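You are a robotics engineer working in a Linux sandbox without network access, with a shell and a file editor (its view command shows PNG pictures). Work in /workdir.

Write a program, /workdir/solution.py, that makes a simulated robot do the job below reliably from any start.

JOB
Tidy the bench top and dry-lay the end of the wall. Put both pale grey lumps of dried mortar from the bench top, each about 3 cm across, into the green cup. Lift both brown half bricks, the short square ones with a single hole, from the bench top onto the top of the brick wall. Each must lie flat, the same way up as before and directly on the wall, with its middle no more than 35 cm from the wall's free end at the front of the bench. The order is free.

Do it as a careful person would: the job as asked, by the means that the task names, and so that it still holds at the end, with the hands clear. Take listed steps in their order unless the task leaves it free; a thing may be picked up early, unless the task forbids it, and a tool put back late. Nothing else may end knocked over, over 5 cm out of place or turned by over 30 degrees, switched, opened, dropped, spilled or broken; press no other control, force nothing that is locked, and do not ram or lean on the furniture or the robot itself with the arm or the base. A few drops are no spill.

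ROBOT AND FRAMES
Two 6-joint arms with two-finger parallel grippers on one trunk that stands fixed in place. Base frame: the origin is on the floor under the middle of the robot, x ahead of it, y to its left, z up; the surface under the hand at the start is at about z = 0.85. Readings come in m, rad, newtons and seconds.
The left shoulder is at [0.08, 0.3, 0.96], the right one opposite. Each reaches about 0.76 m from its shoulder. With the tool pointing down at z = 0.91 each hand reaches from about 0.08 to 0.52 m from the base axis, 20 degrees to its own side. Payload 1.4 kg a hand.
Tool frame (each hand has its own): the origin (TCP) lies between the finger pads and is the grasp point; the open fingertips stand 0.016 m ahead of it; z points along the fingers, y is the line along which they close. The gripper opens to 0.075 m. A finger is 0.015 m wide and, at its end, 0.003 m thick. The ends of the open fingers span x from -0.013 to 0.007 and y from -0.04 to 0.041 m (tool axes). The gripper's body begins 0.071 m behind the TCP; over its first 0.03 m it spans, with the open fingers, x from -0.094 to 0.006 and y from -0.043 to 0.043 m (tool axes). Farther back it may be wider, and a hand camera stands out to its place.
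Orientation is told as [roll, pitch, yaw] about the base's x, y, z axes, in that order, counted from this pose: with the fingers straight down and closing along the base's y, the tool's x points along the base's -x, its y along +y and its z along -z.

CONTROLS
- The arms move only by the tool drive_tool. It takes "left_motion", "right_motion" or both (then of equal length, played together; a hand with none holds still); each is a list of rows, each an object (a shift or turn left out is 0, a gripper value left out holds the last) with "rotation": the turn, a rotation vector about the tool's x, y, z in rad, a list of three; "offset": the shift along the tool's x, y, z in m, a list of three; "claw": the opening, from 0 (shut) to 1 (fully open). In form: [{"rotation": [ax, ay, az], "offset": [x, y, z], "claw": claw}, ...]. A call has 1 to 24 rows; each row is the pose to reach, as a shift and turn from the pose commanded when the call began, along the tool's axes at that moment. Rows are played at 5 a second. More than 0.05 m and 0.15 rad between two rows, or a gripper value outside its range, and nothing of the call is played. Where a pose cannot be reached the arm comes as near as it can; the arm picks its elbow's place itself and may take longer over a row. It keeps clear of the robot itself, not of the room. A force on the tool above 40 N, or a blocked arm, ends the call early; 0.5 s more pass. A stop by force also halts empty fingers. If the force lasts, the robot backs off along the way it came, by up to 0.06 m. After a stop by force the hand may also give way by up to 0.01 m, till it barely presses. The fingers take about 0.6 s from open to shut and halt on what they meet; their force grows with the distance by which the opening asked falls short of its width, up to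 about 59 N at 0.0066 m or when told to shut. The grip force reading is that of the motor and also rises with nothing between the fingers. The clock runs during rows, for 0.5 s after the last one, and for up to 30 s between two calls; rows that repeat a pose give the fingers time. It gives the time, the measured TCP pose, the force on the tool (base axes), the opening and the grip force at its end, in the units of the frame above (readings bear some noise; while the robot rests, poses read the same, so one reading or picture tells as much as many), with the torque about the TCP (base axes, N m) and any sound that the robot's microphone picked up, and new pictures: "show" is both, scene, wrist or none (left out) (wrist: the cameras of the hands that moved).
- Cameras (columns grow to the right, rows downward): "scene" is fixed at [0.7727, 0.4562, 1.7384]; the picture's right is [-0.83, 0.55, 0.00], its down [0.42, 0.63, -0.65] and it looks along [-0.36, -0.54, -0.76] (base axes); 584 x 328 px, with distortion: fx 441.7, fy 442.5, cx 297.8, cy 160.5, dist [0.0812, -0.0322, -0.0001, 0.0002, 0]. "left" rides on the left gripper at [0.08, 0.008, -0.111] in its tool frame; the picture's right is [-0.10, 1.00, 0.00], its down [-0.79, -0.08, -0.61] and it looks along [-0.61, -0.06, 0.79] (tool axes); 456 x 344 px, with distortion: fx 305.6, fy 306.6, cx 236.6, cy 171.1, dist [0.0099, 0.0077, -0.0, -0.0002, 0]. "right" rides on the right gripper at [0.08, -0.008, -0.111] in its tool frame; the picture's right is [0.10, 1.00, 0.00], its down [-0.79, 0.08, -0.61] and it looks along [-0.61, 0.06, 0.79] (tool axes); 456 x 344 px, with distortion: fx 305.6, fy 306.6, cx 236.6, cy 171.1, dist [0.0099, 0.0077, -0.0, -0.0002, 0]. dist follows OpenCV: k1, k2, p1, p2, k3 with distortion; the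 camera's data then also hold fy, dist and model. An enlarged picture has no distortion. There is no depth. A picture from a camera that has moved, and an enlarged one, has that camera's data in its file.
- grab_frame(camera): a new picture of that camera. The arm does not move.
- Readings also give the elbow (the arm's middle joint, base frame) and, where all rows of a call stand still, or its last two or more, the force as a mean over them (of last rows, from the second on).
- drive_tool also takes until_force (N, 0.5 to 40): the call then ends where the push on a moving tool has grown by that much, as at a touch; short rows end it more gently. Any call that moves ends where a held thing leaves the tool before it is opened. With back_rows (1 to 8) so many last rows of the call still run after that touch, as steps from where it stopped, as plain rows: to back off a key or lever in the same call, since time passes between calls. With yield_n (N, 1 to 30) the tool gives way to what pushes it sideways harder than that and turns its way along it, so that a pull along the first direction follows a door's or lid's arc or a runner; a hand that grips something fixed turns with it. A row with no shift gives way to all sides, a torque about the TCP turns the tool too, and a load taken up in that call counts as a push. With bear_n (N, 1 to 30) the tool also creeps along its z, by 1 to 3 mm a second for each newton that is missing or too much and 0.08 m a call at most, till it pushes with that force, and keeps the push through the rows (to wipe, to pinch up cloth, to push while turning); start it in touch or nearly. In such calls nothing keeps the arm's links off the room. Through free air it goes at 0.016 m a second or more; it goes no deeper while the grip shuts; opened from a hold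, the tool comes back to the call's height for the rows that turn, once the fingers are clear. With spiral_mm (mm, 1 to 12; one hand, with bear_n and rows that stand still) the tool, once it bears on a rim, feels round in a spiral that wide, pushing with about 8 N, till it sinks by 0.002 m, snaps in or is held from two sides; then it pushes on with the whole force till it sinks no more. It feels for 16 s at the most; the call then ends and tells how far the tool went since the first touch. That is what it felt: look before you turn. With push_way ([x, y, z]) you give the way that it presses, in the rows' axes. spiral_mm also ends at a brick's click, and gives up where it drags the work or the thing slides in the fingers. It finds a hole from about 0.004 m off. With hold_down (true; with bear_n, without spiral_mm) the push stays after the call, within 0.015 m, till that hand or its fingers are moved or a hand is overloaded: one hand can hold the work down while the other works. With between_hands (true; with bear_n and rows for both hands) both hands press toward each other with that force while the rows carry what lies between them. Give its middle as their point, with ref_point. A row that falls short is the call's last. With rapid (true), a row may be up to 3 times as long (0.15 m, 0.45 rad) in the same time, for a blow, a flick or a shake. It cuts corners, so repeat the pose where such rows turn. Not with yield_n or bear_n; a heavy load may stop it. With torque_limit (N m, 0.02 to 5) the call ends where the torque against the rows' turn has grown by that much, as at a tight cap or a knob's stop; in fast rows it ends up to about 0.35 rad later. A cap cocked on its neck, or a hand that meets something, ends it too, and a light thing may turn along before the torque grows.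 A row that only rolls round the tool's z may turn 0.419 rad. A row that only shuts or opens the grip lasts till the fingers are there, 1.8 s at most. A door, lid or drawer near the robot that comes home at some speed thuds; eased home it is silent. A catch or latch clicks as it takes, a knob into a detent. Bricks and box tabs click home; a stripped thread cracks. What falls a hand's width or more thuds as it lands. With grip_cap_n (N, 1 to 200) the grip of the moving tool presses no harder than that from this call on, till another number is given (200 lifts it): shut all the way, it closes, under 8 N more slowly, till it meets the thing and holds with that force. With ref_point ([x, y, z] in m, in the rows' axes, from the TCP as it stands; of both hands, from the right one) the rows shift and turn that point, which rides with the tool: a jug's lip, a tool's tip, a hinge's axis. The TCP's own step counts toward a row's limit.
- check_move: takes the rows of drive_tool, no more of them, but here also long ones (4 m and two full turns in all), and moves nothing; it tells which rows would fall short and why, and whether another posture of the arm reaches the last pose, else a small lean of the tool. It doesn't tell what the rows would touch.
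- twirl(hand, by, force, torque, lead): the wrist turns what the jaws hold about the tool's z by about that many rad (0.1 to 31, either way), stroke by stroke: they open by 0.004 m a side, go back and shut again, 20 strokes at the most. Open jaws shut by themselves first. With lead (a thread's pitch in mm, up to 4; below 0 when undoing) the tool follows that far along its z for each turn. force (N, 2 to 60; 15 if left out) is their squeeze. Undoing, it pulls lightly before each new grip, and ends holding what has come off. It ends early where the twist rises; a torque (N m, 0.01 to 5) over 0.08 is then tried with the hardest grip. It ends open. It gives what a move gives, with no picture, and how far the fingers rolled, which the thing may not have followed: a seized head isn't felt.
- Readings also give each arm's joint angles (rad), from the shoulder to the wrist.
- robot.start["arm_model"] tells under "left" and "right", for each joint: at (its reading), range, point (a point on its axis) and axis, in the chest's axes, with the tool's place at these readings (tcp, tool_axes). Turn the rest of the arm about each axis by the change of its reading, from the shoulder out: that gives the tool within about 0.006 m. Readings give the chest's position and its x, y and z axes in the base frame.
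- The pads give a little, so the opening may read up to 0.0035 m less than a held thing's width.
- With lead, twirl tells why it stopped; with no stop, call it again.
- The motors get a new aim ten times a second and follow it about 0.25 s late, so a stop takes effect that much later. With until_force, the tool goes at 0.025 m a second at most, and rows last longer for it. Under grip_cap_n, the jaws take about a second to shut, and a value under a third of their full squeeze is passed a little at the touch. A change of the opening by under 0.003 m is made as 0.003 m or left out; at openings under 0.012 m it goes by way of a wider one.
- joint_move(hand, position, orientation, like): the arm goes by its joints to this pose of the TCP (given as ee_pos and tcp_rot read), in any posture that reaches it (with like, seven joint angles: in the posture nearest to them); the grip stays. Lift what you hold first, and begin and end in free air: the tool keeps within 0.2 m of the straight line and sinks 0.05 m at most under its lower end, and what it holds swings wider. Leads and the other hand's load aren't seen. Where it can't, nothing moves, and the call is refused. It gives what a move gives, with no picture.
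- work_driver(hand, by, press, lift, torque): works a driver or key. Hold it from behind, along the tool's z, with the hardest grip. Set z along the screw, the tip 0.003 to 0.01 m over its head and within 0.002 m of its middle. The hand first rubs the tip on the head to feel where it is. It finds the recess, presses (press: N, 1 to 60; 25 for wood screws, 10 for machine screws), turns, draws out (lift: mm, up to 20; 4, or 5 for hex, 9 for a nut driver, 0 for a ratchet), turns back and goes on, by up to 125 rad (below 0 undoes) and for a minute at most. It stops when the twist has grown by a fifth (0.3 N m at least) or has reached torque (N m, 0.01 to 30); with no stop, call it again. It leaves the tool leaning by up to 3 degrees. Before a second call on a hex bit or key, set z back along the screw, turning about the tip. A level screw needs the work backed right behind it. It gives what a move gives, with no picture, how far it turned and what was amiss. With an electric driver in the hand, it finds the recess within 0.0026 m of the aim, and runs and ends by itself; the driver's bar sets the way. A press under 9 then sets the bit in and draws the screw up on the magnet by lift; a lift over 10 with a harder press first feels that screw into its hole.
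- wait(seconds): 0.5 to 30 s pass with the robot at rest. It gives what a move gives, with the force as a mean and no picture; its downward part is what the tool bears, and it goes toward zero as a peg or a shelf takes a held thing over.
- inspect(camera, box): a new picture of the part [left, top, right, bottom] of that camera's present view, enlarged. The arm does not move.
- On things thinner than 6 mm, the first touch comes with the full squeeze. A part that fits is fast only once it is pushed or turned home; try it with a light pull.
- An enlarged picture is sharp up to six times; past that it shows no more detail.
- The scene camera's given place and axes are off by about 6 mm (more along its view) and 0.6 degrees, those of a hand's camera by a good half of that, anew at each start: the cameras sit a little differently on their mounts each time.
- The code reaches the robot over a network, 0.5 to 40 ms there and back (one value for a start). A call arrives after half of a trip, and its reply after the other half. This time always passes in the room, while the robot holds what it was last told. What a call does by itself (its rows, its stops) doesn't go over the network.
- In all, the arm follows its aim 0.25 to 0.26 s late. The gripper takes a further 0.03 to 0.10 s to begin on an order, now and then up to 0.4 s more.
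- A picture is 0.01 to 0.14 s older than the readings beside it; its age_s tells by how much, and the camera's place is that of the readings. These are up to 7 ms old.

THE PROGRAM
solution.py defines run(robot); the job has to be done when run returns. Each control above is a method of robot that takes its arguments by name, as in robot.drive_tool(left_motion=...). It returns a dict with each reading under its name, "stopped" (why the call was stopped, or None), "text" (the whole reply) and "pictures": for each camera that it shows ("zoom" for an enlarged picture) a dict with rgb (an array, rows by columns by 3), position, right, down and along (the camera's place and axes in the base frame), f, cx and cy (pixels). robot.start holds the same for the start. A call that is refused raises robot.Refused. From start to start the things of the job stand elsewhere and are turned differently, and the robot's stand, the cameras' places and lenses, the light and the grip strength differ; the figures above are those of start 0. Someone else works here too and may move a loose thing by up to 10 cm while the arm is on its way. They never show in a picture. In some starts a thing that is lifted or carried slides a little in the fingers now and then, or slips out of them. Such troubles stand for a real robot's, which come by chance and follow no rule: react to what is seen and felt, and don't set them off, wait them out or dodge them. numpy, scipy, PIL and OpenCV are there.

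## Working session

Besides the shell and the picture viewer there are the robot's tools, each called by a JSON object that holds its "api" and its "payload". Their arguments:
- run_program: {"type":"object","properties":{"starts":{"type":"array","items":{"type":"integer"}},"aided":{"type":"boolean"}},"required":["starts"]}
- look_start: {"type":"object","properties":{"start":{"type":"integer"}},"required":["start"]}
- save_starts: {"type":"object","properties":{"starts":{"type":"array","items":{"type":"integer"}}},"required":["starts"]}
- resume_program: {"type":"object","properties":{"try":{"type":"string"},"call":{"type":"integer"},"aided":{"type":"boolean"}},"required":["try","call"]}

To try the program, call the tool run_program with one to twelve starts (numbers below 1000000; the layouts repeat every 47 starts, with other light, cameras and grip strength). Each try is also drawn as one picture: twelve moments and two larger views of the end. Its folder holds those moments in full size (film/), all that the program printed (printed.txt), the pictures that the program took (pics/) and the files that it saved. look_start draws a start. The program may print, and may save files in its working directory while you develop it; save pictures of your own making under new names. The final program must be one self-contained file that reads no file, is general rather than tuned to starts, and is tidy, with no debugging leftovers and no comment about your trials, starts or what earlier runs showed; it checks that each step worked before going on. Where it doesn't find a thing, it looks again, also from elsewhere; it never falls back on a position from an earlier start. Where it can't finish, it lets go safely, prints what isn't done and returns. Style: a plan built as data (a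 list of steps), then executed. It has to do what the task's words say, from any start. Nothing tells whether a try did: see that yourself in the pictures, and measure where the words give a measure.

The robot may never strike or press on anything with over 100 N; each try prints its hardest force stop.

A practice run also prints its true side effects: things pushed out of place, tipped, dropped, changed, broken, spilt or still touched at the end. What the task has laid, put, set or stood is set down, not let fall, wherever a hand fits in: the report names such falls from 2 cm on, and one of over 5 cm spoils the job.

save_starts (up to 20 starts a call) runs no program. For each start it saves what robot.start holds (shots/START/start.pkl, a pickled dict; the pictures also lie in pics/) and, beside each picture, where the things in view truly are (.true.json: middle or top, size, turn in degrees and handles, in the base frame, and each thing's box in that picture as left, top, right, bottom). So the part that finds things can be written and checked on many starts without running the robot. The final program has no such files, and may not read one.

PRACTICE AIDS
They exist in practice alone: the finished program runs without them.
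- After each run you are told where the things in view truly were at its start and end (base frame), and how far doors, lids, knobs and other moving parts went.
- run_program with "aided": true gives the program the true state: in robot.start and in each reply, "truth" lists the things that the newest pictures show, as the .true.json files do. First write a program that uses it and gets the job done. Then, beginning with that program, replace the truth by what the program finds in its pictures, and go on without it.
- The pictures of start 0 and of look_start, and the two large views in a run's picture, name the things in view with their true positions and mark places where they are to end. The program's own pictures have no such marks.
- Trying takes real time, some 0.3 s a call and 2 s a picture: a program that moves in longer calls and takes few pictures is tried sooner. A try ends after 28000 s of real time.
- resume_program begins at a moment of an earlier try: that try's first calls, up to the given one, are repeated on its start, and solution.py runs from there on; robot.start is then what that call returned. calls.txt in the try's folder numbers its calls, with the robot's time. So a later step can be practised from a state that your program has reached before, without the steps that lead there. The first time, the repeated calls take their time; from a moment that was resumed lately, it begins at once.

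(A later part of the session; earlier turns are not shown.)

```bash
cd /workdir; ls; ls parts dev runs; cat parts/1_head.py parts/2_shapes.py parts/3_kin.py parts/4_arm.py
```

```text
dev
parts
pics
runs
shots
solution.py
start0
dev:
a1.py
a2.py
a3.py
base.py
build.sh
collect.py
exp_common.py
exp_cup.py
exp_far.py
exp_grip.py
fit_hand.py
lib.py
lumps.pkl
m.png
m0.png
m1.png
m2.png
mont.py
mp.py
p1.py
p2.py
t1.py
t2.py
t3.py
t4.py
t5.py
t6.py
t7.py
tab.py
vis.py
wrap.py

parts:
1_head.py
2_shapes.py
3_kin.py
4_arm.py
5_view.py
6_find.py
7_plan.py
8_job.py

runs:
002_start1
004_start0
005_start7
006_start0
006_start1
006_start12
006_start3
007_start0
008_start0
008_start12
009_start1
009_start3
010_start0
010_start10
010_start11
010_start12
010_start15
010_start16
010_start17
010_start2
010_start21
010_start27
010_start4
010_start8
011_start1
012_start1
012_start10
013_start1
013_start14
013_start19
014_start26
014_start5
014_start8
"""Lay two half bricks on the end of a wall and put two mortar lumps into a cup.

The scene camera maps the bench, and a hand's camera corrects the aim before each
contact. A half brick is wider than the gripper opens, so the right hand pinches it
between its hole and one side. The left hand sets the lumps down inside the cup.

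A pose is (x, y, z, heading, lean): the fingers always close along a level line,
heading turns the hand about the vertical, and lean tips it forward from straight down.
"""
from collections import namedtuple
from dataclasses import dataclass, replace
from functools import cached_property, partial
from itertools import combinations, product

import cv2
import numpy as np
from scipy.ndimage import map_coordinates, maximum_filter
from scipy.optimize import differential_evolution, least_squares
from scipy.spatial.transform import Rotation

# The things of the job (m, N).
BENCH_Z = 0.85
BRICK_HALF, BRICK_HEIGHT, BRICK_WEIGHT = 0.046, 0.057, 8.3
BRICK_TOP = BENCH_Z + BRICK_HEIGHT
HOLE_WIDTH = 0.0345
WALL_TOP, LAYING_SPAN = BENCH_Z + 0.044, 0.35
CUP_HEIGHT, CUP_FLOOR = 0.085, 0.007
CUP_RIM_RADIUS, CUP_BORE_RADIUS, CUP_FOOT_RADIUS = 0.0505, 0.047, 0.0395
LUMP_Z, LUMP_RADIUS = BENCH_Z + 0.009, 0.017
WORK_AREA = np.array([[0.24, -0.60], [0.84, 0.46]])

# The robot (m, rad, N m / rad).
SHOULDER = {"left": np.array([0.06, 0.3, 0.96]), "right": np.array([0.06, -0.3, 0.96])}
JOINT_AXES = np.eye(3)[[2, 1, 1, 1, 0, 2]]
LINKS = np.array([[0.02, 0, 0], [0, 0, 0.264], [-0.06, 0, 0.245], [0, 0, 0.0738],
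                  [0, 0, 0], [0.044, 0, 0.1666]])
JOINT_LOW = np.array([-2.5, -1.5, 0.33, -1.53, -1.53, -2.05])
JOINT_HIGH = np.array([2.5, 2.0, 3.0, 1.53, 1.53, 2.05])
STIFFNESS = np.array([80.0, 80.0, 80.0, 10.0, 10.0, 10.0])
FULL_OPENING = 0.075
POINTING_DOWN = np.diag([-1.0, 1.0, -1.0])
PARKED = {"left": np.array([0.17, 0.47, 1.0, 1.0, 0.2]),
          "right": np.array([0.24, -0.28, 1.0, 0.1, 0.2])}
UP = np.array([0.0, 0.0, 1.0, 0.0, 0.0])

CAMERA_MOUNT, CAMERA_SLANT = np.array([0.08, 0.0, -0.111]), 0.66

# How the work is done (m, N).
SLOTS = (0.185, 0.06, 0.305)
PINCH_ASIDE, PINCH_OPENING, PINCH_WIDTHS = 0.029, 0.054, (0.023, 0.038)
LUMP_OPENING, LUMP_SQUEEZE, LUMP_WIDTHS = 0.062, 20, (0.009, 0.040)
HOVER, CARRY_GAP, TRAVEL_Z = 0.045, 0.025, 1.0
LOOKOUTS = [("right", (0.30, -0.15, 1.10, 0.4, 0.3)), ("left", (0.30, 0.15, 1.10, -0.3, 0.3)),
            ("right", (0.30, -0.38, 1.10, -0.1, 0.3)), ("left", (0.30, 0.30, 1.10, 0.0, 0.2)),
            ("right", (0.46, -0.18, 1.06, 1.1, 0.35)), ("left", (0.46, 0.30, 1.06, -0.9, 0.35))]

# Pictures.
LIGHT, WARMTH, GREEN = range(3)
CELL = 0.002


DEBUG, NOTES = [], []  # DEV
def note(*a): NOTES.append(" ".join(str(np.round(x, 4)) if isinstance(x, (float, np.ndarray)) else str(x) for x in a))  # DEV
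Choice = namedtuple("Choice", "cost route")


class Setback(Exception):
    """A step did not have the effect that it should have had."""


# ---------------------------------------------------------------- shapes

def unit(angle):
    return np.stack([np.cos(angle), np.sin(angle)], axis=-1)


def frame(angle):
    return unit(angle + np.array([0, np.pi / 2]))


def bearing(vector):
    return np.arctan2(vector[1], vector[0])


def length(vectors):
    return np.linalg.norm(vectors, axis=-1)


def apart(a, b):
    """The distance as seen from above."""
    return length(a[..., :2] - b[..., :2])


def at_level(xy, z):
    return np.concatenate([xy, np.full_like(xy[..., :1], z)], axis=-1)


def in_work_area(point, border=0.0):
    return bool(((WORK_AREA[0] + border < point[:2]) & (point[:2] < WORK_AREA[1] - border)).all())


def past_corner(a, b):
    """The signed distance from a corner, given those from its two faces."""
    return np.hypot(np.maximum(a, 0), np.maximum(b, 0)) + np.minimum(np.maximum(a, b), 0)


AROUND = unit(np.linspace(0, 2 * np.pi, 48, endpoint=False))


@dataclass(frozen=True, eq=False)
class Thing:
    """An upright, rounded box; its top is at its place, or that much above it."""
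    place: np.ndarray
    yaw: float = 0.0
    half: tuple = (0.0, 0.0)
    radius: float = 0.0
    above: float = 0.0

    def side_gap(self, points):
        beyond = abs((points[..., :2] - self.place[:2]) @ frame(self.yaw).T) - self.half
        return past_corner(beyond[..., 0], beyond[..., 1]) - self.radius

    def gap(self, points):
        return past_corner(self.side_gap(points), points[..., 2] - self.place[2] - self.above)

    def moved(self, shift):
        return replace(self, place=self.place + shift)


def half_brick(hole, yaw):
    return Thing(hole, yaw, (BRICK_HALF, BRICK_HALF))


@dataclass(frozen=True, eq=False)
class Wall:
    """The middle of the wall top's free end, and the way that the wall runs from there."""
    end: np.ndarray
    heading: float

    def point(self, along, aside=0.0, up=0.0):
        return self.end + np.r_[[along, aside] @ frame(self.heading), up]

    def locate(self, point):
        """How far along the wall the point is, and how far towards the bench."""
        return frame(self.heading) @ (point[:2] - self.end[:2])

    def obstacles(self):
        """The wall itself, and all that is behind it."""
        return [Thing(self.point(0.5), self.heading, (0.5, BRICK_HALF)),
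                Thing(self.point(0.3, -0.2, 1.0), self.heading, (0.8, 0.11))]

    def carries(self, brick):
        """Whether the brick lies on the wall's end as it should."""
        along, aside = self.locate(brick.place)
        askew = (brick.yaw - self.heading + np.pi / 4) % (np.pi / 2) - np.pi / 4
        return (0.03 < along < LAYING_SPAN - 0.02 and abs(aside) < 0.02 and abs(askew) < 0.35
                and abs(brick.place[2] - self.end[2] - BRICK_HEIGHT) < 0.018)


# ---------------------------------------------------------------- kinematics

def tool_axes(pose):
    return Rotation.from_euler("ZY", pose[..., 3:5] * [1, -1]).as_matrix() @ POINTING_DOWN


def solve_joints(side, place, axes):
    """Joint angles for tool poses; beyond the reach the elbow comes out straight."""
    wrist = place - axes @ LINKS[5] - SHOULDER[side]
    swing = np.arctan2(wrist[..., 1], wrist[..., 0])
    local = Rotation.from_rotvec(-swing[..., None] * JOINT_AXES[0]).as_matrix() @ axes
    pitch = np.arctan2(local[..., 0, 2], local[..., 2, 2]) % (2 * np.pi)
    yaw = -np.arcsin(np.clip(local[..., 1, 2], -1, 1))
    roll = np.arctan2(local[..., 1, 0], local[..., 1, 1])
    out = length(wrist[..., :2]) - LINKS[0, 0] - LINKS[3, 2] * np.sin(pitch)
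    rise = wrist[..., 2] - LINKS[3, 2] * np.cos(pitch)
    upper, fore = length(LINKS[1:3])
    bend = np.arccos(np.clip((out**2 + rise**2 - upper**2 - fore**2) / (2 * upper * fore), -1, 1))
    lift = np.arctan2(out, rise) - np.arctan2(fore * np.sin(bend), upper + fore * np.cos(bend))
    elbow = bend - np.arctan2(LINKS[2, 0], LINKS[2, 2])
    return np.stack([swing, lift, elbow, pitch - lift - elbow, yaw, roll], axis=-1)


def joints_at(side, poses):
    return solve_joints(side, poses[..., :3], tool_axes(poses))


def reachable(side, poses, spare=1.0):
    """Which poses the arm reaches; spare keeps room for later corrections."""
    joints = joints_at(side, poses)
    margin = spare * np.array([0.1, 0.1, 0.2, 0.06, 0.1, 0.1])
    return ((joints > JOINT_LOW + margin) & (joints < JOINT_HIGH - margin)).all(axis=-1)


def follow_chain(side, joints):
    """The tool's place and axes, and how fast each joint raises the tool."""
    place, axes, hinges = SHOULDER[side], np.eye(3), []
    for angle, axis, link in zip(joints, JOINT_AXES, LINKS):
        hinges.append((place, axes @ axis))
        axes = axes @ Rotation.from_rotvec(angle * axis).as_matrix()
        place = place + axes @ link
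    return place, axes, np.array([np.cross(axis, place - at)[2] for at, axis in hinges])


def pose_distance(a, b):
    return np.maximum(length((a - b)[..., :3]), 0.3 * length((a - b)[..., 3:]))


def trace(corners, step):
    """Poses along the straight legs between the corners, the first one included."""
    poses = [corners[0]]
    for a, b in zip(corners, corners[1:]):
        poses.extend(np.linspace(a, b, int(pose_distance(a, b) / step) + 2)[1:])
    return np.array(poses)


def risen(side, pose):
    """The pose raised for travel, leaning more or drawn in where the reach asks for it."""
    inward = np.r_[SHOULDER[side][:2] - pose[:2], 0, 0, 0]
    change = [0, 0, 0, 0, 1.0] if pose[4] < 0.3 else 0.2 * inward / length(inward)
    options = pose + UP * max(TRAVEL_Z - pose[2], 0) + np.outer(np.linspace(0, 1, 41), change)
    return options[np.argmax(reachable(side, options, spare=0.6))]


# ---------------------------------------------------------------- one arm

class Arm:
    """Drives one soft arm: aims above the goal by the sag under a load and trims out the rest."""

    def __init__(self, robot, side):
        self.robot, self.side, self.reading = robot, side, robot.start
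        self.load, self.taken_at = 0.0, None
        self.take_stock()

    @property
    def place(self):
        return np.array(self.reading[self.side + "_ee_pos"])

    @property
    def axes(self):
        turn = Rotation.from_euler("xyz", self.reading[self.side + "_tcp_rot"])
        return turn.as_matrix() @ POINTING_DOWN

    @property
    def pose(self):
        _, pitch, yaw = self.reading[self.side + "_tcp_rot"]
        return np.r_[self.place, yaw, -pitch]

    @property
    def opening(self):
        return self.reading[self.side + "_grip_width"]

    def sag(self, joints, load):
        return load * follow_chain(self.side, joints)[2] / STIFFNESS

    def take_stock(self):
        """Start afresh from where the arm is."""
        joints = solve_joints(self.side, self.place, self.axes)
        self.command = joints + self.sag(joints, self.load)
        self.goal, self.trim = self.pose, np.zeros(6)

    def drive(self, rows, **options):
        self.reading = self.robot.drive_tool(**{self.side + "_motion": rows}, **options)
        note("   ", self.side, len(rows), "goal", self.goal, "miss", ((self.pose - self.goal) * 1000).round(), "w", self.opening, "F", self.reading[self.side + "_wrist_force"], self.reading["stopped"] or "", self.reading.get("sound") or "")  # DEV
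        if self.reading["stopped"]:
            reason = self.reading["stopped"]
            note(self.reading["text"])  # DEV
            self.reading = self.robot.wait(seconds=1.0)
            if self.opening < 0.008:
                self.load, self.taken_at = 0.0, None
            self.take_stock()
            raise Setback(f"the {self.side} arm was stopped: {reason}")
        if self.taken_at is not None and self.opening < 0.008:
            self.load, self.taken_at = 0.0, None
            self.take_stock()
            raise Setback(f"the {self.side} hand has lost what it held")

    def play(self, poses, load=None):
        """Pass through the poses, one a row, while the load changes evenly to the given one."""
        loads = np.linspace(self.load, self.load if load is None else load, len(poses) + 1)[1:]
        commands = [joints + self.sag(joints, weight) + self.trim
                    for joints, weight in zip(joints_at(self.side, poses), loads)]
        for first in range(0, len(poses), 24):
            origin, start_axes, _ = follow_chain(self.side, self.command)
            rows = []
            for command in commands[first:first + 24]:
                place, axes, _ = follow_chain(self.side, command)
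                turn = Rotation.from_matrix(start_axes.T @ axes)
                rows.append({"offset": ((place - origin) @ start_axes).tolist(),
                             "rotation": turn.as_rotvec().tolist()})
            last = first + len(rows) - 1
            self.command, self.goal, self.load = commands[last], poses[last], loads[last]
            self.drive(rows)

    def move(self, *corners, step=0.025):
        poses = trace([self.goal, *corners], step)
        self.play(np.vstack([poses[1:], poses[-1]]))

    def travel(self, pose):
        """Go to the pose, over the top of everything unless it is close by."""
        if pose_distance(self.goal, pose) < 0.025:
            self.move(pose, step=0.012)
        else:
            self.move(risen(self.side, self.goal), risen(self.side, pose), pose)

    def bear(self, load):
        """Take up a load or hand it over to its support, without moving."""
        if load != self.load:
            self.play(np.tile(self.goal, (8, 1)), load)

    def settle(self, within=0.002, rounds=6):
        """Trim the command until the tool is at its goal; gives the distance that is left."""
        for _ in range(rounds):
            if length(self.place - self.goal[:3]) < within:
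                break
            miss = joints_at(self.side, self.goal) - solve_joints(self.side, self.place, self.axes)
            self.trim = np.clip(self.trim + np.clip(miss, -0.03, 0.03), -0.05, 0.05)
            self.play(np.tile(self.goal, (2, 1)))
        return length(self.place - self.goal[:3])

    def touch_down(self, pose):
        """Lower the fingertips until they rest; gives how far above the pose that is."""
        self.move(pose + 0.008 * UP, step=0.008)
        for _ in range(8):
            before = self.place[2]
            self.move(self.goal - 0.006 * UP)
            if before - self.place[2] < 0.002 and self.place[2] - self.goal[2] > 0.006:
                return self.place[2] - pose[2]
        raise Setback("the fingertips did not meet the bench")

    def open(self, opening, force=200):
        claw = float(np.clip(opening / FULL_OPENING, 0, 1))
        self.drive([{"claw": claw}] * 3, grip_cap_n=force)

    def take(self, widths, force=200):
        self.open(0.0, force)
        if not widths[0] < self.opening < widths[1]:
            width = self.opening
            self.open(PINCH_OPENING)
            raise Setback(f"the fingers closed to {1000 * width:.0f} mm, which is no proper hold")
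        self.taken_at = self.goal

    def let_go(self, opening):
        self.bear(0.0)
        self.taken_at = None
        self.open(opening)

    def put_back(self):
        """Set down whatever is held where it was taken."""
        if self.taken_at is not None:
            self.travel(self.taken_at + CARRY_GAP * UP)
            self.move(self.taken_at - 0.004 * UP, step=0.006)
            self.let_go(PINCH_OPENING)

    def park(self):
        """Rise clear of the bench and fold the arm out of the scene camera's way."""
        parked = PARKED[self.side]
        if pose_distance(self.goal, parked) < 1e-6:
            return
        self.travel(parked)
        turn = Rotation.from_matrix(tool_axes(parked) @ POINTING_DOWN)
        self.reading = self.robot.joint_move(hand=self.side, position=parked[:3].tolist(),
                                             orientation=turn.as_euler("xyz").tolist())
        self.command, self.trim = joints_at(self.side, parked), np.zeros(6)

    def look(self):
        reply = self.robot.grab_frame(camera=self.side)
        note("look", [(t["name"], t.get("centre")) for t in reply.get("truth", []) if t["name"] in ("half brick", "mortar dropping", "mixing cup")])  # DEV
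        return View(reply["pictures"][self.side])
```

```bash
cd /workdir; cat parts/5_view.py parts/6_find.py
```

```text
# ---------------------------------------------------------------- cameras

class View:
    """A picture together with the geometry of the camera that took it."""

    def __init__(self, picture):
        self.rgb = np.asarray(picture["rgb"], np.float32)
        self.size = np.array(self.rgb.shape[1::-1])
        self.eye = np.array(picture["position"])
        self.axes = np.array([picture["right"], picture["down"], picture["along"]])
        self.focal = np.array([picture["f"], picture.get("fy", picture["f"])])
        self.centre = np.array([picture["cx"], picture["cy"]])
        self.k1, self.k2 = picture.get("dist", (0.0, 0.0))[:2]

    @cached_property
    def tones(self):
        """Logarithms of brightness, of red against blue (warmth) and of green against both."""
        red, green, blue = cv2.split(np.log(cv2.GaussianBlur(self.rgb, (0, 0), 0.8) + 6))
        return np.dstack([(red + green + blue) / 3, red - blue, green - (red + blue) / 2])

    @cached_property
    def bench_tone(self):
        """The tones of the bench top and the bricks: the warmer part of what is in view."""
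        _, tones, seen = self.from_above(BENCH_Z, cell=0.006)
        tones = tones[seen & (tones[..., LIGHT] > np.median(self.tones[..., LIGHT]) - 0.2)]
        if len(tones) < 10:
            tones = self.tones.reshape(-1, 3)
        return np.median(tones[tones[:, WARMTH] >= np.percentile(tones[:, WARMTH], 85) - 0.15], 0)

    def tones_at(self, points):
        return sample(self.tones, self.pixels(points))

    def from_above(self, z, cell=CELL):
        """The work area at one level: the cells' places, their tones and which are in view."""
        grid = np.stack(np.meshgrid(*(np.arange(*span, cell) for span in WORK_AREA.T)), axis=-1)
        pixels = self.pixels(at_level(grid, z))
        return grid, sample(self.tones, pixels), self.shows(pixels)

    def bulge(self, xy):
        r2 = np.minimum((xy**2).sum(axis=-1, keepdims=True), 1.5)
        return 1 + self.k1 * r2 + self.k2 * r2**2

    def pixels(self, points):
        local = (points - self.eye) @ self.axes.T
        xy = local[..., :2] / np.maximum(local[..., 2:], 1e-3)
        return xy * self.bulge(xy) * self.focal + self.centre

    def rays(self, pixels):
        xy = seen = (np.asarray(pixels, float) - self.centre) / self.focal
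        for _ in range(4):
            xy = seen / self.bulge(xy)
        return xy @ self.axes[:2] + self.axes[2]

    def on_level(self, pixels, z):
        rays = self.rays(pixels)
        return self.eye + rays * (z - self.eye[2]) / np.minimum(rays[..., 2:], -1e-3)

    def shows(self, pixels, border=1):
        return ((pixels >= border) & (pixels < self.size - 1 - border)).all(axis=-1)

    def pixels_per_metre(self, point):
        return self.focal[0] / max((point - self.eye) @ self.axes[2], 1e-3)


def sample(image, pixels):
    if image.ndim == 3:
        return np.stack([sample(image[..., c], pixels) for c in range(image.shape[2])], axis=-1)
    return map_coordinates(image, [pixels[..., 1], pixels[..., 0]], order=1, mode="nearest")


def scene_mosaic(robot):
    """The scene camera's view of the work area, put together from enlarged pictures."""
    scene = View(robot.start["pictures"]["scene"])
    grid = np.stack(np.meshgrid(*np.linspace(*WORK_AREA, 25).T), axis=-1).reshape(-1, 2)
    needed = scene.pixels(at_level(grid, BENCH_Z + 0.04))
    needed = needed[scene.shows(needed)]
    middle = np.r_[WORK_AREA.mean(axis=0), BENCH_Z]
    zoom = np.clip(720 / scene.pixels_per_metre(middle), 1.9, 4)
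    tile = scene.size / zoom
    low = np.clip(needed.min(axis=0) - 8, 0, scene.size - tile)
    high = np.clip(needed.max(axis=0) + 8, low + tile, scene.size)
    counts = np.ceil((high - low - tile) / (tile - 4) - 1e-6).astype(int) + 1
    canvas = np.zeros((*np.ceil((high - low) * zoom).astype(int)[::-1], 3), np.float32)
    focal, centre = scene.focal[0] * zoom, (scene.centre - low) * zoom
    for corner in product(*(np.linspace(*span) for span in zip(low, high - tile, counts))):
        if ((needed >= corner) & (needed <= corner + tile)).all(axis=1).any():
            box = np.r_[corner, corner + tile].round().astype(int).tolist()
            part = View(robot.inspect(camera="scene", box=box)["pictures"]["zoom"])
            plain = scene.rgb[box[1]:box[3], box[0]:box[2]]
            shrunk = cv2.resize(part.rgb, plain.shape[1::-1], interpolation=cv2.INTER_AREA)
            exposure = np.median((plain + 1) / (shrunk + 1), axis=(0, 1))
            scale = focal / part.focal
            warp = np.c_[np.diag(scale), centre - scale * part.centre]
            cv2.warpAffine(part.rgb * exposure, warp, canvas.shape[1::-1], canvas,
                           borderMode=cv2.BORDER_TRANSPARENT)
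    right, down, along = scene.axes
    return View({"rgb": canvas, "position": scene.eye, "right": right, "down": down,
                 "along": along, "f": focal, "cx": centre[0], "cy": centre[1]})


# ---------------------------------------------------------------- finding things

def peaks(grid, response, floor, spacing, most=40):
    """The places of a map's local maxima, the strongest first."""
    found = (response > floor) & (response == maximum_filter(response, int(spacing / CELL)))
    return grid[found][np.argsort(-response[found])][:most]


def shifted(image, offset):
    """The map's values at that offset (m) from each cell."""
    warp = np.c_[np.eye(2), -np.asarray(offset) / CELL]
    return cv2.warpAffine(np.float32(image), warp, image.shape[::-1],
                          borderMode=cv2.BORDER_REPLICATE)


def find_pits(view, z):
    """Dark spots the size of a brick's hole, with a lighter face all round them."""
    grid, tones, seen = view.from_above(z)
    light = np.where(seen, tones[..., LIGHT], 0).astype(np.float32)
    face = cv2.GaussianBlur(light, (0, 0), 1.0)
    ring = np.sort([shifted(face, 0.027 * way) for way in AROUND[::3]], axis=0)
    depth = ring[2] - cv2.GaussianBlur(light, (0, 0), 0.007 / CELL)
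    return at_level(peaks(grid, depth * seen, 0.3, 0.06), z)


def brown_share(view, pit):
    """How much of the face round the pit is as warm in colour as a brick."""
    face = view.tones_at(pit + at_level(0.032 * AROUND, 0))
    return np.mean(face[:, WARMTH] > view.bench_tone[WARMTH] - 0.1)


def measure_hole(view, pit):
    """A round hole's middle at the pit's level, and its apparent size against the true one."""
    middle, radii = pit[:2], np.arange(0.008, 0.029, 0.0004)
    for _ in range(2):
        spokes = at_level(middle + AROUND[:, None] * radii[:, None], pit[2])
        rise = np.gradient(np.exp(view.tones_at(spokes)[..., LIGHT]), axis=1)
        weight = np.clip(rise - 0.6 * rise.max(axis=1, keepdims=True), 1e-9, None)
        edge = middle + AROUND * (weight @ radii / weight.sum(axis=1))[:, None]
        keep = np.ones(len(edge), bool)
        for slack in (0.15, 0.1, 0.06):
            centre, sizes, angle = cv2.fitEllipse(np.float32(1000 * (edge[keep] - pit[:2])))
            if not 10 < min(sizes) <= max(sizes) < 100:
                return None
            middle = pit[:2] + np.array(centre) / 1000
            radius = unit(np.radians([angle, angle + 90])) * np.array(sizes)[:, None] / 2000
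            keep = abs(length((edge - middle) @ np.linalg.inv(radius)) - 1) < slack
            if keep.mean() < 0.75:
                return None
    across = unit(bearing(middle - view.eye[:2]) + np.pi / 2)
    scale = 2 * length(radius @ across) / HOLE_WIDTH
    is_round = 0.78 < scale < 1.25 and max(sizes) < 1.4 * min(sizes)
    return (np.r_[middle, pit[2]], scale) if is_round else None


def brick_outline(view, hole):
    """The yaw at which a half brick's edges fit best round the hole, and how clear they are."""
    angles = np.radians(np.arange(360))
    out, along = (at_level(unit(angles + turn), 0)[:, None] for turn in (0, np.pi / 2))
    edges = hole + BRICK_HALF * out + along * np.linspace(-0.04, 0.04, 24)[:, None]

    def contrast(points):
        step = view.tones_at(points - 0.002 * out) - view.tones_at(points + 0.002 * out)
        step = np.clip(step, -0.3, 0.3) * view.shows(view.pixels(points), 4)[..., None]
        return length(step.mean(axis=1))

    facing = out[:, 0] @ (view.eye - hole) > BRICK_HALF
    score = contrast(edges) + 0.5 * facing * contrast(edges - [0, 0, BRICK_HEIGHT])
    score = sum(np.roll(score.reshape(4, 90).sum(axis=0), turn) for turn in range(-2, 3)) / 5
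    return angles[score.argmax()], score.max() - np.median(score)


def find_bricks(view, z, by_size=False):
    """The half bricks whose tops are near the level: brown, square, with a lone round hole.

    With by_size, a hole's apparent size tells its distance, which suits a near camera.
    """
    holes = list(filter(None, (measure_hole(view, pit) for pit in find_pits(view, z))))
    bricks = []
    for hole, scale in holes:
        is_lone = sum(length(other - hole) < 0.072 for other, _ in holes) == 1
        fits = by_size or abs(scale - 1) < 0.045
        if is_lone and fits and brown_share(view, hole) > 0.6 and in_work_area(hole, 0.055):
            hole = view.eye + (hole - view.eye) / (scale if by_size else 1)
            yaw, clarity = brick_outline(view, hole)
            if clarity > 0.15:
                bricks.append(half_brick(hole, yaw))
    return bricks


def find_blocks(view):
    """The grey blocks, which are only in the way: a piece for each pair of holes."""
    pits = [pit for pit in find_pits(view, BRICK_TOP) if brown_share(view, pit) < 0.25
            and np.median(view.tones_at(pit + at_level(0.03 * AROUND, 0))[:, LIGHT])
            > view.bench_tone[LIGHT] - 0.9]
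    blocks = []
    for a, b in combinations(pits, 2):
        if 0.044 < length(a - b) < 0.068:
            crust = 0.0 if measure_hole(view, a) or measure_hole(view, b) else 0.009
            blocks.append(Thing((a + b) / 2 + [0, 0, 2 * crust], bearing(b - a),
                                (0.07 + crust, BRICK_HALF + crust)))
    return blocks


def lit_brick(view):
    """A picture that is brightest where a brick faces up."""
    warmth = np.minimum(view.tones[..., WARMTH], view.bench_tone[WARMTH])
    return view.tones[..., LIGHT] + 1.5 * warmth


def find_wall(view):
    """The wall, from its top: a lit, warm band, a brick wide, that stops short at the front."""
    grid, _, seen = view.from_above(WALL_TOP)
    image, borders = sample(lit_brick(view), view.pixels(at_level(grid, WALL_TOP))), []
    for side, (along, cells) in product((-1, 1), ((0.14, 140), (0.025, 20))):
        step = shifted(image, (0, -0.007 * side)) - shifted(image, (0, 0.007 * side))
        step = cv2.blur(np.clip(step, -0.3, 0.3) * seen, (cells, 1))
        borders.append(shifted(step, (along, side * BRICK_HALF)))
    across = cv2.blur(image, (1, 36))
    beyond = np.max([shifted(across, (-gap, 0)) for gap in (0.005, 0.015, 0.025, 0.035)], axis=0)
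    borders.append(np.minimum(shifted(across, (0.005, 0)) - beyond, 0.3) * seen)
    warmth = cv2.blur(view.tones_at(at_level(grid, WALL_TOP))[..., WARMTH], (140, 36))
    is_warm = shifted(warmth, (0.14, 0)) > view.bench_tone[WARMTH] - 0.15
    score = (np.min(borders, axis=0) + 0.1 * np.mean(borders, axis=0)) * is_warm
    for end in at_level(peaks(grid, score, 0.15, 0.03, most=1), WALL_TOP):
        return fit_wall(view, Wall(end, 0.0), [0.015, 0.015, 0.0001, 0.1, 0.0001])
    return None


def fit_wall(view, wall, leeway):
    """The wall fitted to its top's edges, within a leeway in x, y, z, heading and slope."""
    image = lit_brick(view)
    border = [(x, side * BRICK_HALF, 0, -side) for side in (-1, 1) for x in np.linspace(0, 0.28, 28)]
    border += [(0, y, 1, 0) for y in np.linspace(-0.04, 0.04, 20)]
    outline, inward = (at_level(half, 0) for half in np.hsplit(np.array(border), 2))
    insets = np.outer([1, -1], [0.0015, 0.004, 0.012, 0.022])
    probes = (outline + np.multiply.outer(insets, inward)).reshape(-1, 3)

    def misfit(guesses):
        turns = Rotation.from_euler("ZY", guesses[3:].T).as_matrix()
        points = guesses[:3].T[:, None] + probes @ turns.swapaxes(1, 2)
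        inner, outer = np.hsplit(sample(image, view.pixels(points)), 2)
        return -np.tanh(3 * (inner - outer)).mean(axis=1)

    bounds = np.r_[wall.end, wall.heading, 0][:, None] + np.outer(leeway, [-1, 1])
    fit = differential_evolution(misfit, bounds, strategy="randtobest1bin", popsize=40, maxiter=60,
                                 tol=0.002, seed=0, polish=False, vectorized=True, updating="deferred")
    note("wall fit", fit.x, fit.fun, fit.nit)  # DEV
    return Wall(fit.x[:3], fit.x[3]) if fit.fun < -0.45 else None


def find_cups(view, by_size=False):
    """The green cup, if it is in view, from a cone fitted to its outline."""
    green = (view.tones[..., GREEN] > view.bench_tone[GREEN] + 0.17).astype(np.uint8)
    green = cv2.morphologyEx(green, cv2.MORPH_OPEN, np.ones((5, 5), np.uint8))
    blobs, _ = cv2.findContours(green, cv2.RETR_EXTERNAL, cv2.CHAIN_APPROX_NONE)
    levels = np.linspace(-CUP_HEIGHT, 0, 30)
    radii = np.linspace(CUP_FOOT_RADIUS, CUP_RIM_RADIUS, 30)
    upright = np.array([BENCH_Z + CUP_HEIGHT, 0, 0])
    trust = np.array([0.4, 0.04, 0.04]) * (1 if by_size else 100)

    def gaps(guess, rays):
        tilt = Rotation.from_rotvec([*guess[3:], 0]).as_matrix()
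        eye, ways = (view.eye - guess[:3]) @ tilt, rays @ tilt
        hits = eye[:2] + (ways[:, :2] / ways[:, 2:])[:, None] * (levels - eye[2])[:, None]
        return np.r_[(length(hits) - radii).min(axis=1), trust * (guess[2:] - upright)]

    for blob in sorted(blobs, key=cv2.contourArea, reverse=True)[:3]:
        first = view.on_level(blob[:, 0].mean(axis=0), BENCH_Z + CUP_HEIGHT / 2)
        area = cv2.contourArea(blob) / view.pixels_per_metre(first)**2
        hull = cv2.convexHull(blob)
        edge = np.array([pixel for pixel in blob[::2, 0].astype(float)
                         if cv2.pointPolygonTest(hull, pixel, True) < 2 and view.shows(pixel, 3)])
        if 0.003 < area < 0.03 and in_work_area(first) and len(edge) > 20:
            fit = least_squares(gaps, np.r_[first[:2], upright], args=[view.rays(edge)],
                                loss="soft_l1", f_scale=0.001, x_scale=[1, 1, 1, 10, 10])
            DEBUG.append((fit.x, np.median(abs(fit.fun)), np.median(fit.fun), area))  # DEV
            if np.median(abs(fit.fun)) < 0.004:
                return [Thing(fit.x[:3], radius=CUP_RIM_RADIUS)]
    return []


def best_loop(gain):
    """For each spoke the index of its radius on the closed, smooth loop with the most gain."""
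    spokes, count = gain.shape
    jump = -0.004 * np.subtract.outer(np.arange(count), np.arange(count))**2
    total, came_from = np.zeros(count), []
    for row in np.tile(gain, (3, 1)):
        came_from.append((total + jump).argmax(axis=1))
        total = (total + jump).max(axis=1) + row
    path = [total.argmax()]
    for sources in came_from[:0:-1]:
        path.append(sources[path[-1]])
    return np.array(path[::-1][spokes:2 * spokes])


def long_axis(moments, sight):
    """The yaw of a flattish lump's long axis, from the moments of its outline as seen aslant."""
    steep, flat = -sight[2], 0.22 * (1 - sight[2]**2)
    along = (moments["mu02"] - flat * moments["mu20"]) / (steep**2 + flat)
    return bearing(sight) - np.arctan2(2 * moments["mu11"] / steep, along - moments["mu20"]) / 2


def measure_lump(view, point, shaded=False):
    """Outline the grey spot at the point; gives it as a lump, and how like one it is.

    Unlike a stain, a lump has a sharp outline and, out of the shade, a lit top and a dark foot.
    """
    sight = (point - view.eye) / length(point - view.eye)
    across = np.cross(sight, UP[:3]) / length(sight[:2])
    plane = np.array([across, np.cross(across, sight)])
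    radii, shift = np.arange(0, 0.032, 0.0007), np.zeros(2)
    for _ in range(3):
        spokes = point + (shift + AROUND[:, None] * radii[:, None]) @ plane
        light, warmth, _ = np.moveaxis(view.tones_at(spokes) - view.bench_tone, -1, 0)
        lighter, warmer = (np.roll(tone, -2, 1) - np.roll(tone, 2, 1) for tone in (light, warmth))
        edge = np.minimum(abs(lighter), 0.25) + 1.5 * np.clip(warmer, -0.05, 0.2)
        ground = min(np.percentile(warmth[:, 28:36], 60), 0)
        border = 0.4 * ground + 0.6 * np.median(warmth[:, 3:10])
        grey = np.cumsum(np.clip(border - warmth, -0.1, 0.03), axis=1)
        loop = best_loop(edge + 0.3 * grey - 9 * ((radii < 0.005) | (radii > 0.024)))
        outline = shift + AROUND * radii[loop, None]
        moments = cv2.moments(np.float32(1000 * outline))
        shift = np.array([moments["m10"], moments["m01"]]) / moments["m00"] / 1000
    depth = loop[:, None] - np.arange(len(radii))
    inside, ring = (depth > 1) & (radii > 0.002), (depth < -5) & (depth > -12)
    top = np.percentile(light[inside], 90)
    foot = np.median(np.where(abs(depth - 1) <= 3, light, np.inf)[AROUND[:, 1] < -0.5].min(axis=1))
    size = 2 * np.sqrt(moments["m00"] / np.pi) / 1000
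    signs = {"in view": 9.0 * view.shows(view.pixels(point + outline @ plane)).all(),
             "size": min((size - 0.006) / 0.011, (0.044 - size) / 0.014),
             "sharp": np.percentile(edge[depth == 0], 25) / 0.3,
             "greyer than its ground": (np.median(warmth[ring]) - np.median(warmth[inside])) / 0.13}
    if not shaded:
        signs |= {"bright": (top + 0.5) / 0.6,
                  "paler than its ground": (top - np.percentile(light[ring], 75)) / 0.28,
                  "relief": (top - foot) / 0.6,
                  "dark foot": (np.median(light[ring]) - foot + 0.2) / 0.35,
                  "not on a wooden handle": (0.33 - np.percentile(warmth[ring], 92)) / 0.2}
    DEBUG.append((point, signs, point + outline @ plane))  # DEV
    lump = Thing(view.on_level(view.pixels(point + shift @ plane), point[2]),
                 long_axis(moments, sight), radius=LUMP_RADIUS, above=LUMP_Z - BENCH_Z)
    return lump, min(signs.values())


def stand_out(image, radius):
    """By how much each cell of a map exceeds what mostly lies round it."""
    soft = cv2.GaussianBlur(image, (0, 0), 0.005 / CELL)
    return soft - np.sort([shifted(soft, radius * way) for way in AROUND[::4]], axis=0)[8]


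def find_lumps(view, z=LUMP_Z):
    """The lumps that lie in the light, the likeliest first."""
    grid, tones, seen = view.from_above(z)
    warmth = tones[..., WARMTH] - view.bench_tone[WARMTH]
    pale = stand_out(tones[..., LIGHT] - np.clip(warmth, -0.3, 0), 0.03)
    grey = cv2.GaussianBlur(warmth, (0, 0), 0.003 / CELL) < -0.15
    spots = at_level(peaks(grid, pale * seen * grey, 0.12, 0.04), z)
    lumps = []
    for lump, likeness in sorted((measure_lump(view, spot) for spot in spots), key=lambda m: -m[1]):
        if likeness > 0.56 and all(apart(lump.place, other.place) > 0.018 for other in lumps):
            lumps.append(lump)
    return lumps


def nearest(things, expected, name):
    close = [thing for thing in things if apart(thing.place, expected.place) < 0.13]
    if not close:
        raise Setback(f"the hand's camera does not show the {name}")
    return min(close, key=lambda thing: apart(thing.place, expected.place))


def spot_brick(view, expected):
    """The half brick in a hand's view, measured again at the level that its size first gave."""
    first = [brick for rise in (-0.015, 0, 0.015)
             for brick in find_bricks(view, expected.place[2] + rise, by_size=True)
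             if abs(brick.place[2] - expected.place[2]) < 0.035]
    first = nearest(first, expected, "half brick")
    return min(find_bricks(view, first.place[2], by_size=True) + [first],
               key=lambda brick: apart(brick.place, first.place) > 0.02)


def spot_lump(view, expected):
    """The lump in a hand's view, where it may well lie in the hand's shade."""
    z = expected.place[2]
    lumps = find_lumps(view, z)
    if all(apart(lump.place, expected.place) > 0.03 for lump in lumps):
        grid, tones, seen = view.from_above(z)
        grey = stand_out(-tones[..., WARMTH], 0.022) * seen * (apart(grid, expected.place) < 0.03)
        for spot in at_level(peaks(grid, grey, 0.04, 0.04, most=1), z):
            lump, likeness = measure_lump(view, spot, shaded=True)
            lumps += [lump] if likeness > 0.56 else []
    return nearest(lumps, expected, "lump")


def spot_cup(view, expected):
    return nearest(find_cups(view, by_size=True), expected, "cup")
```

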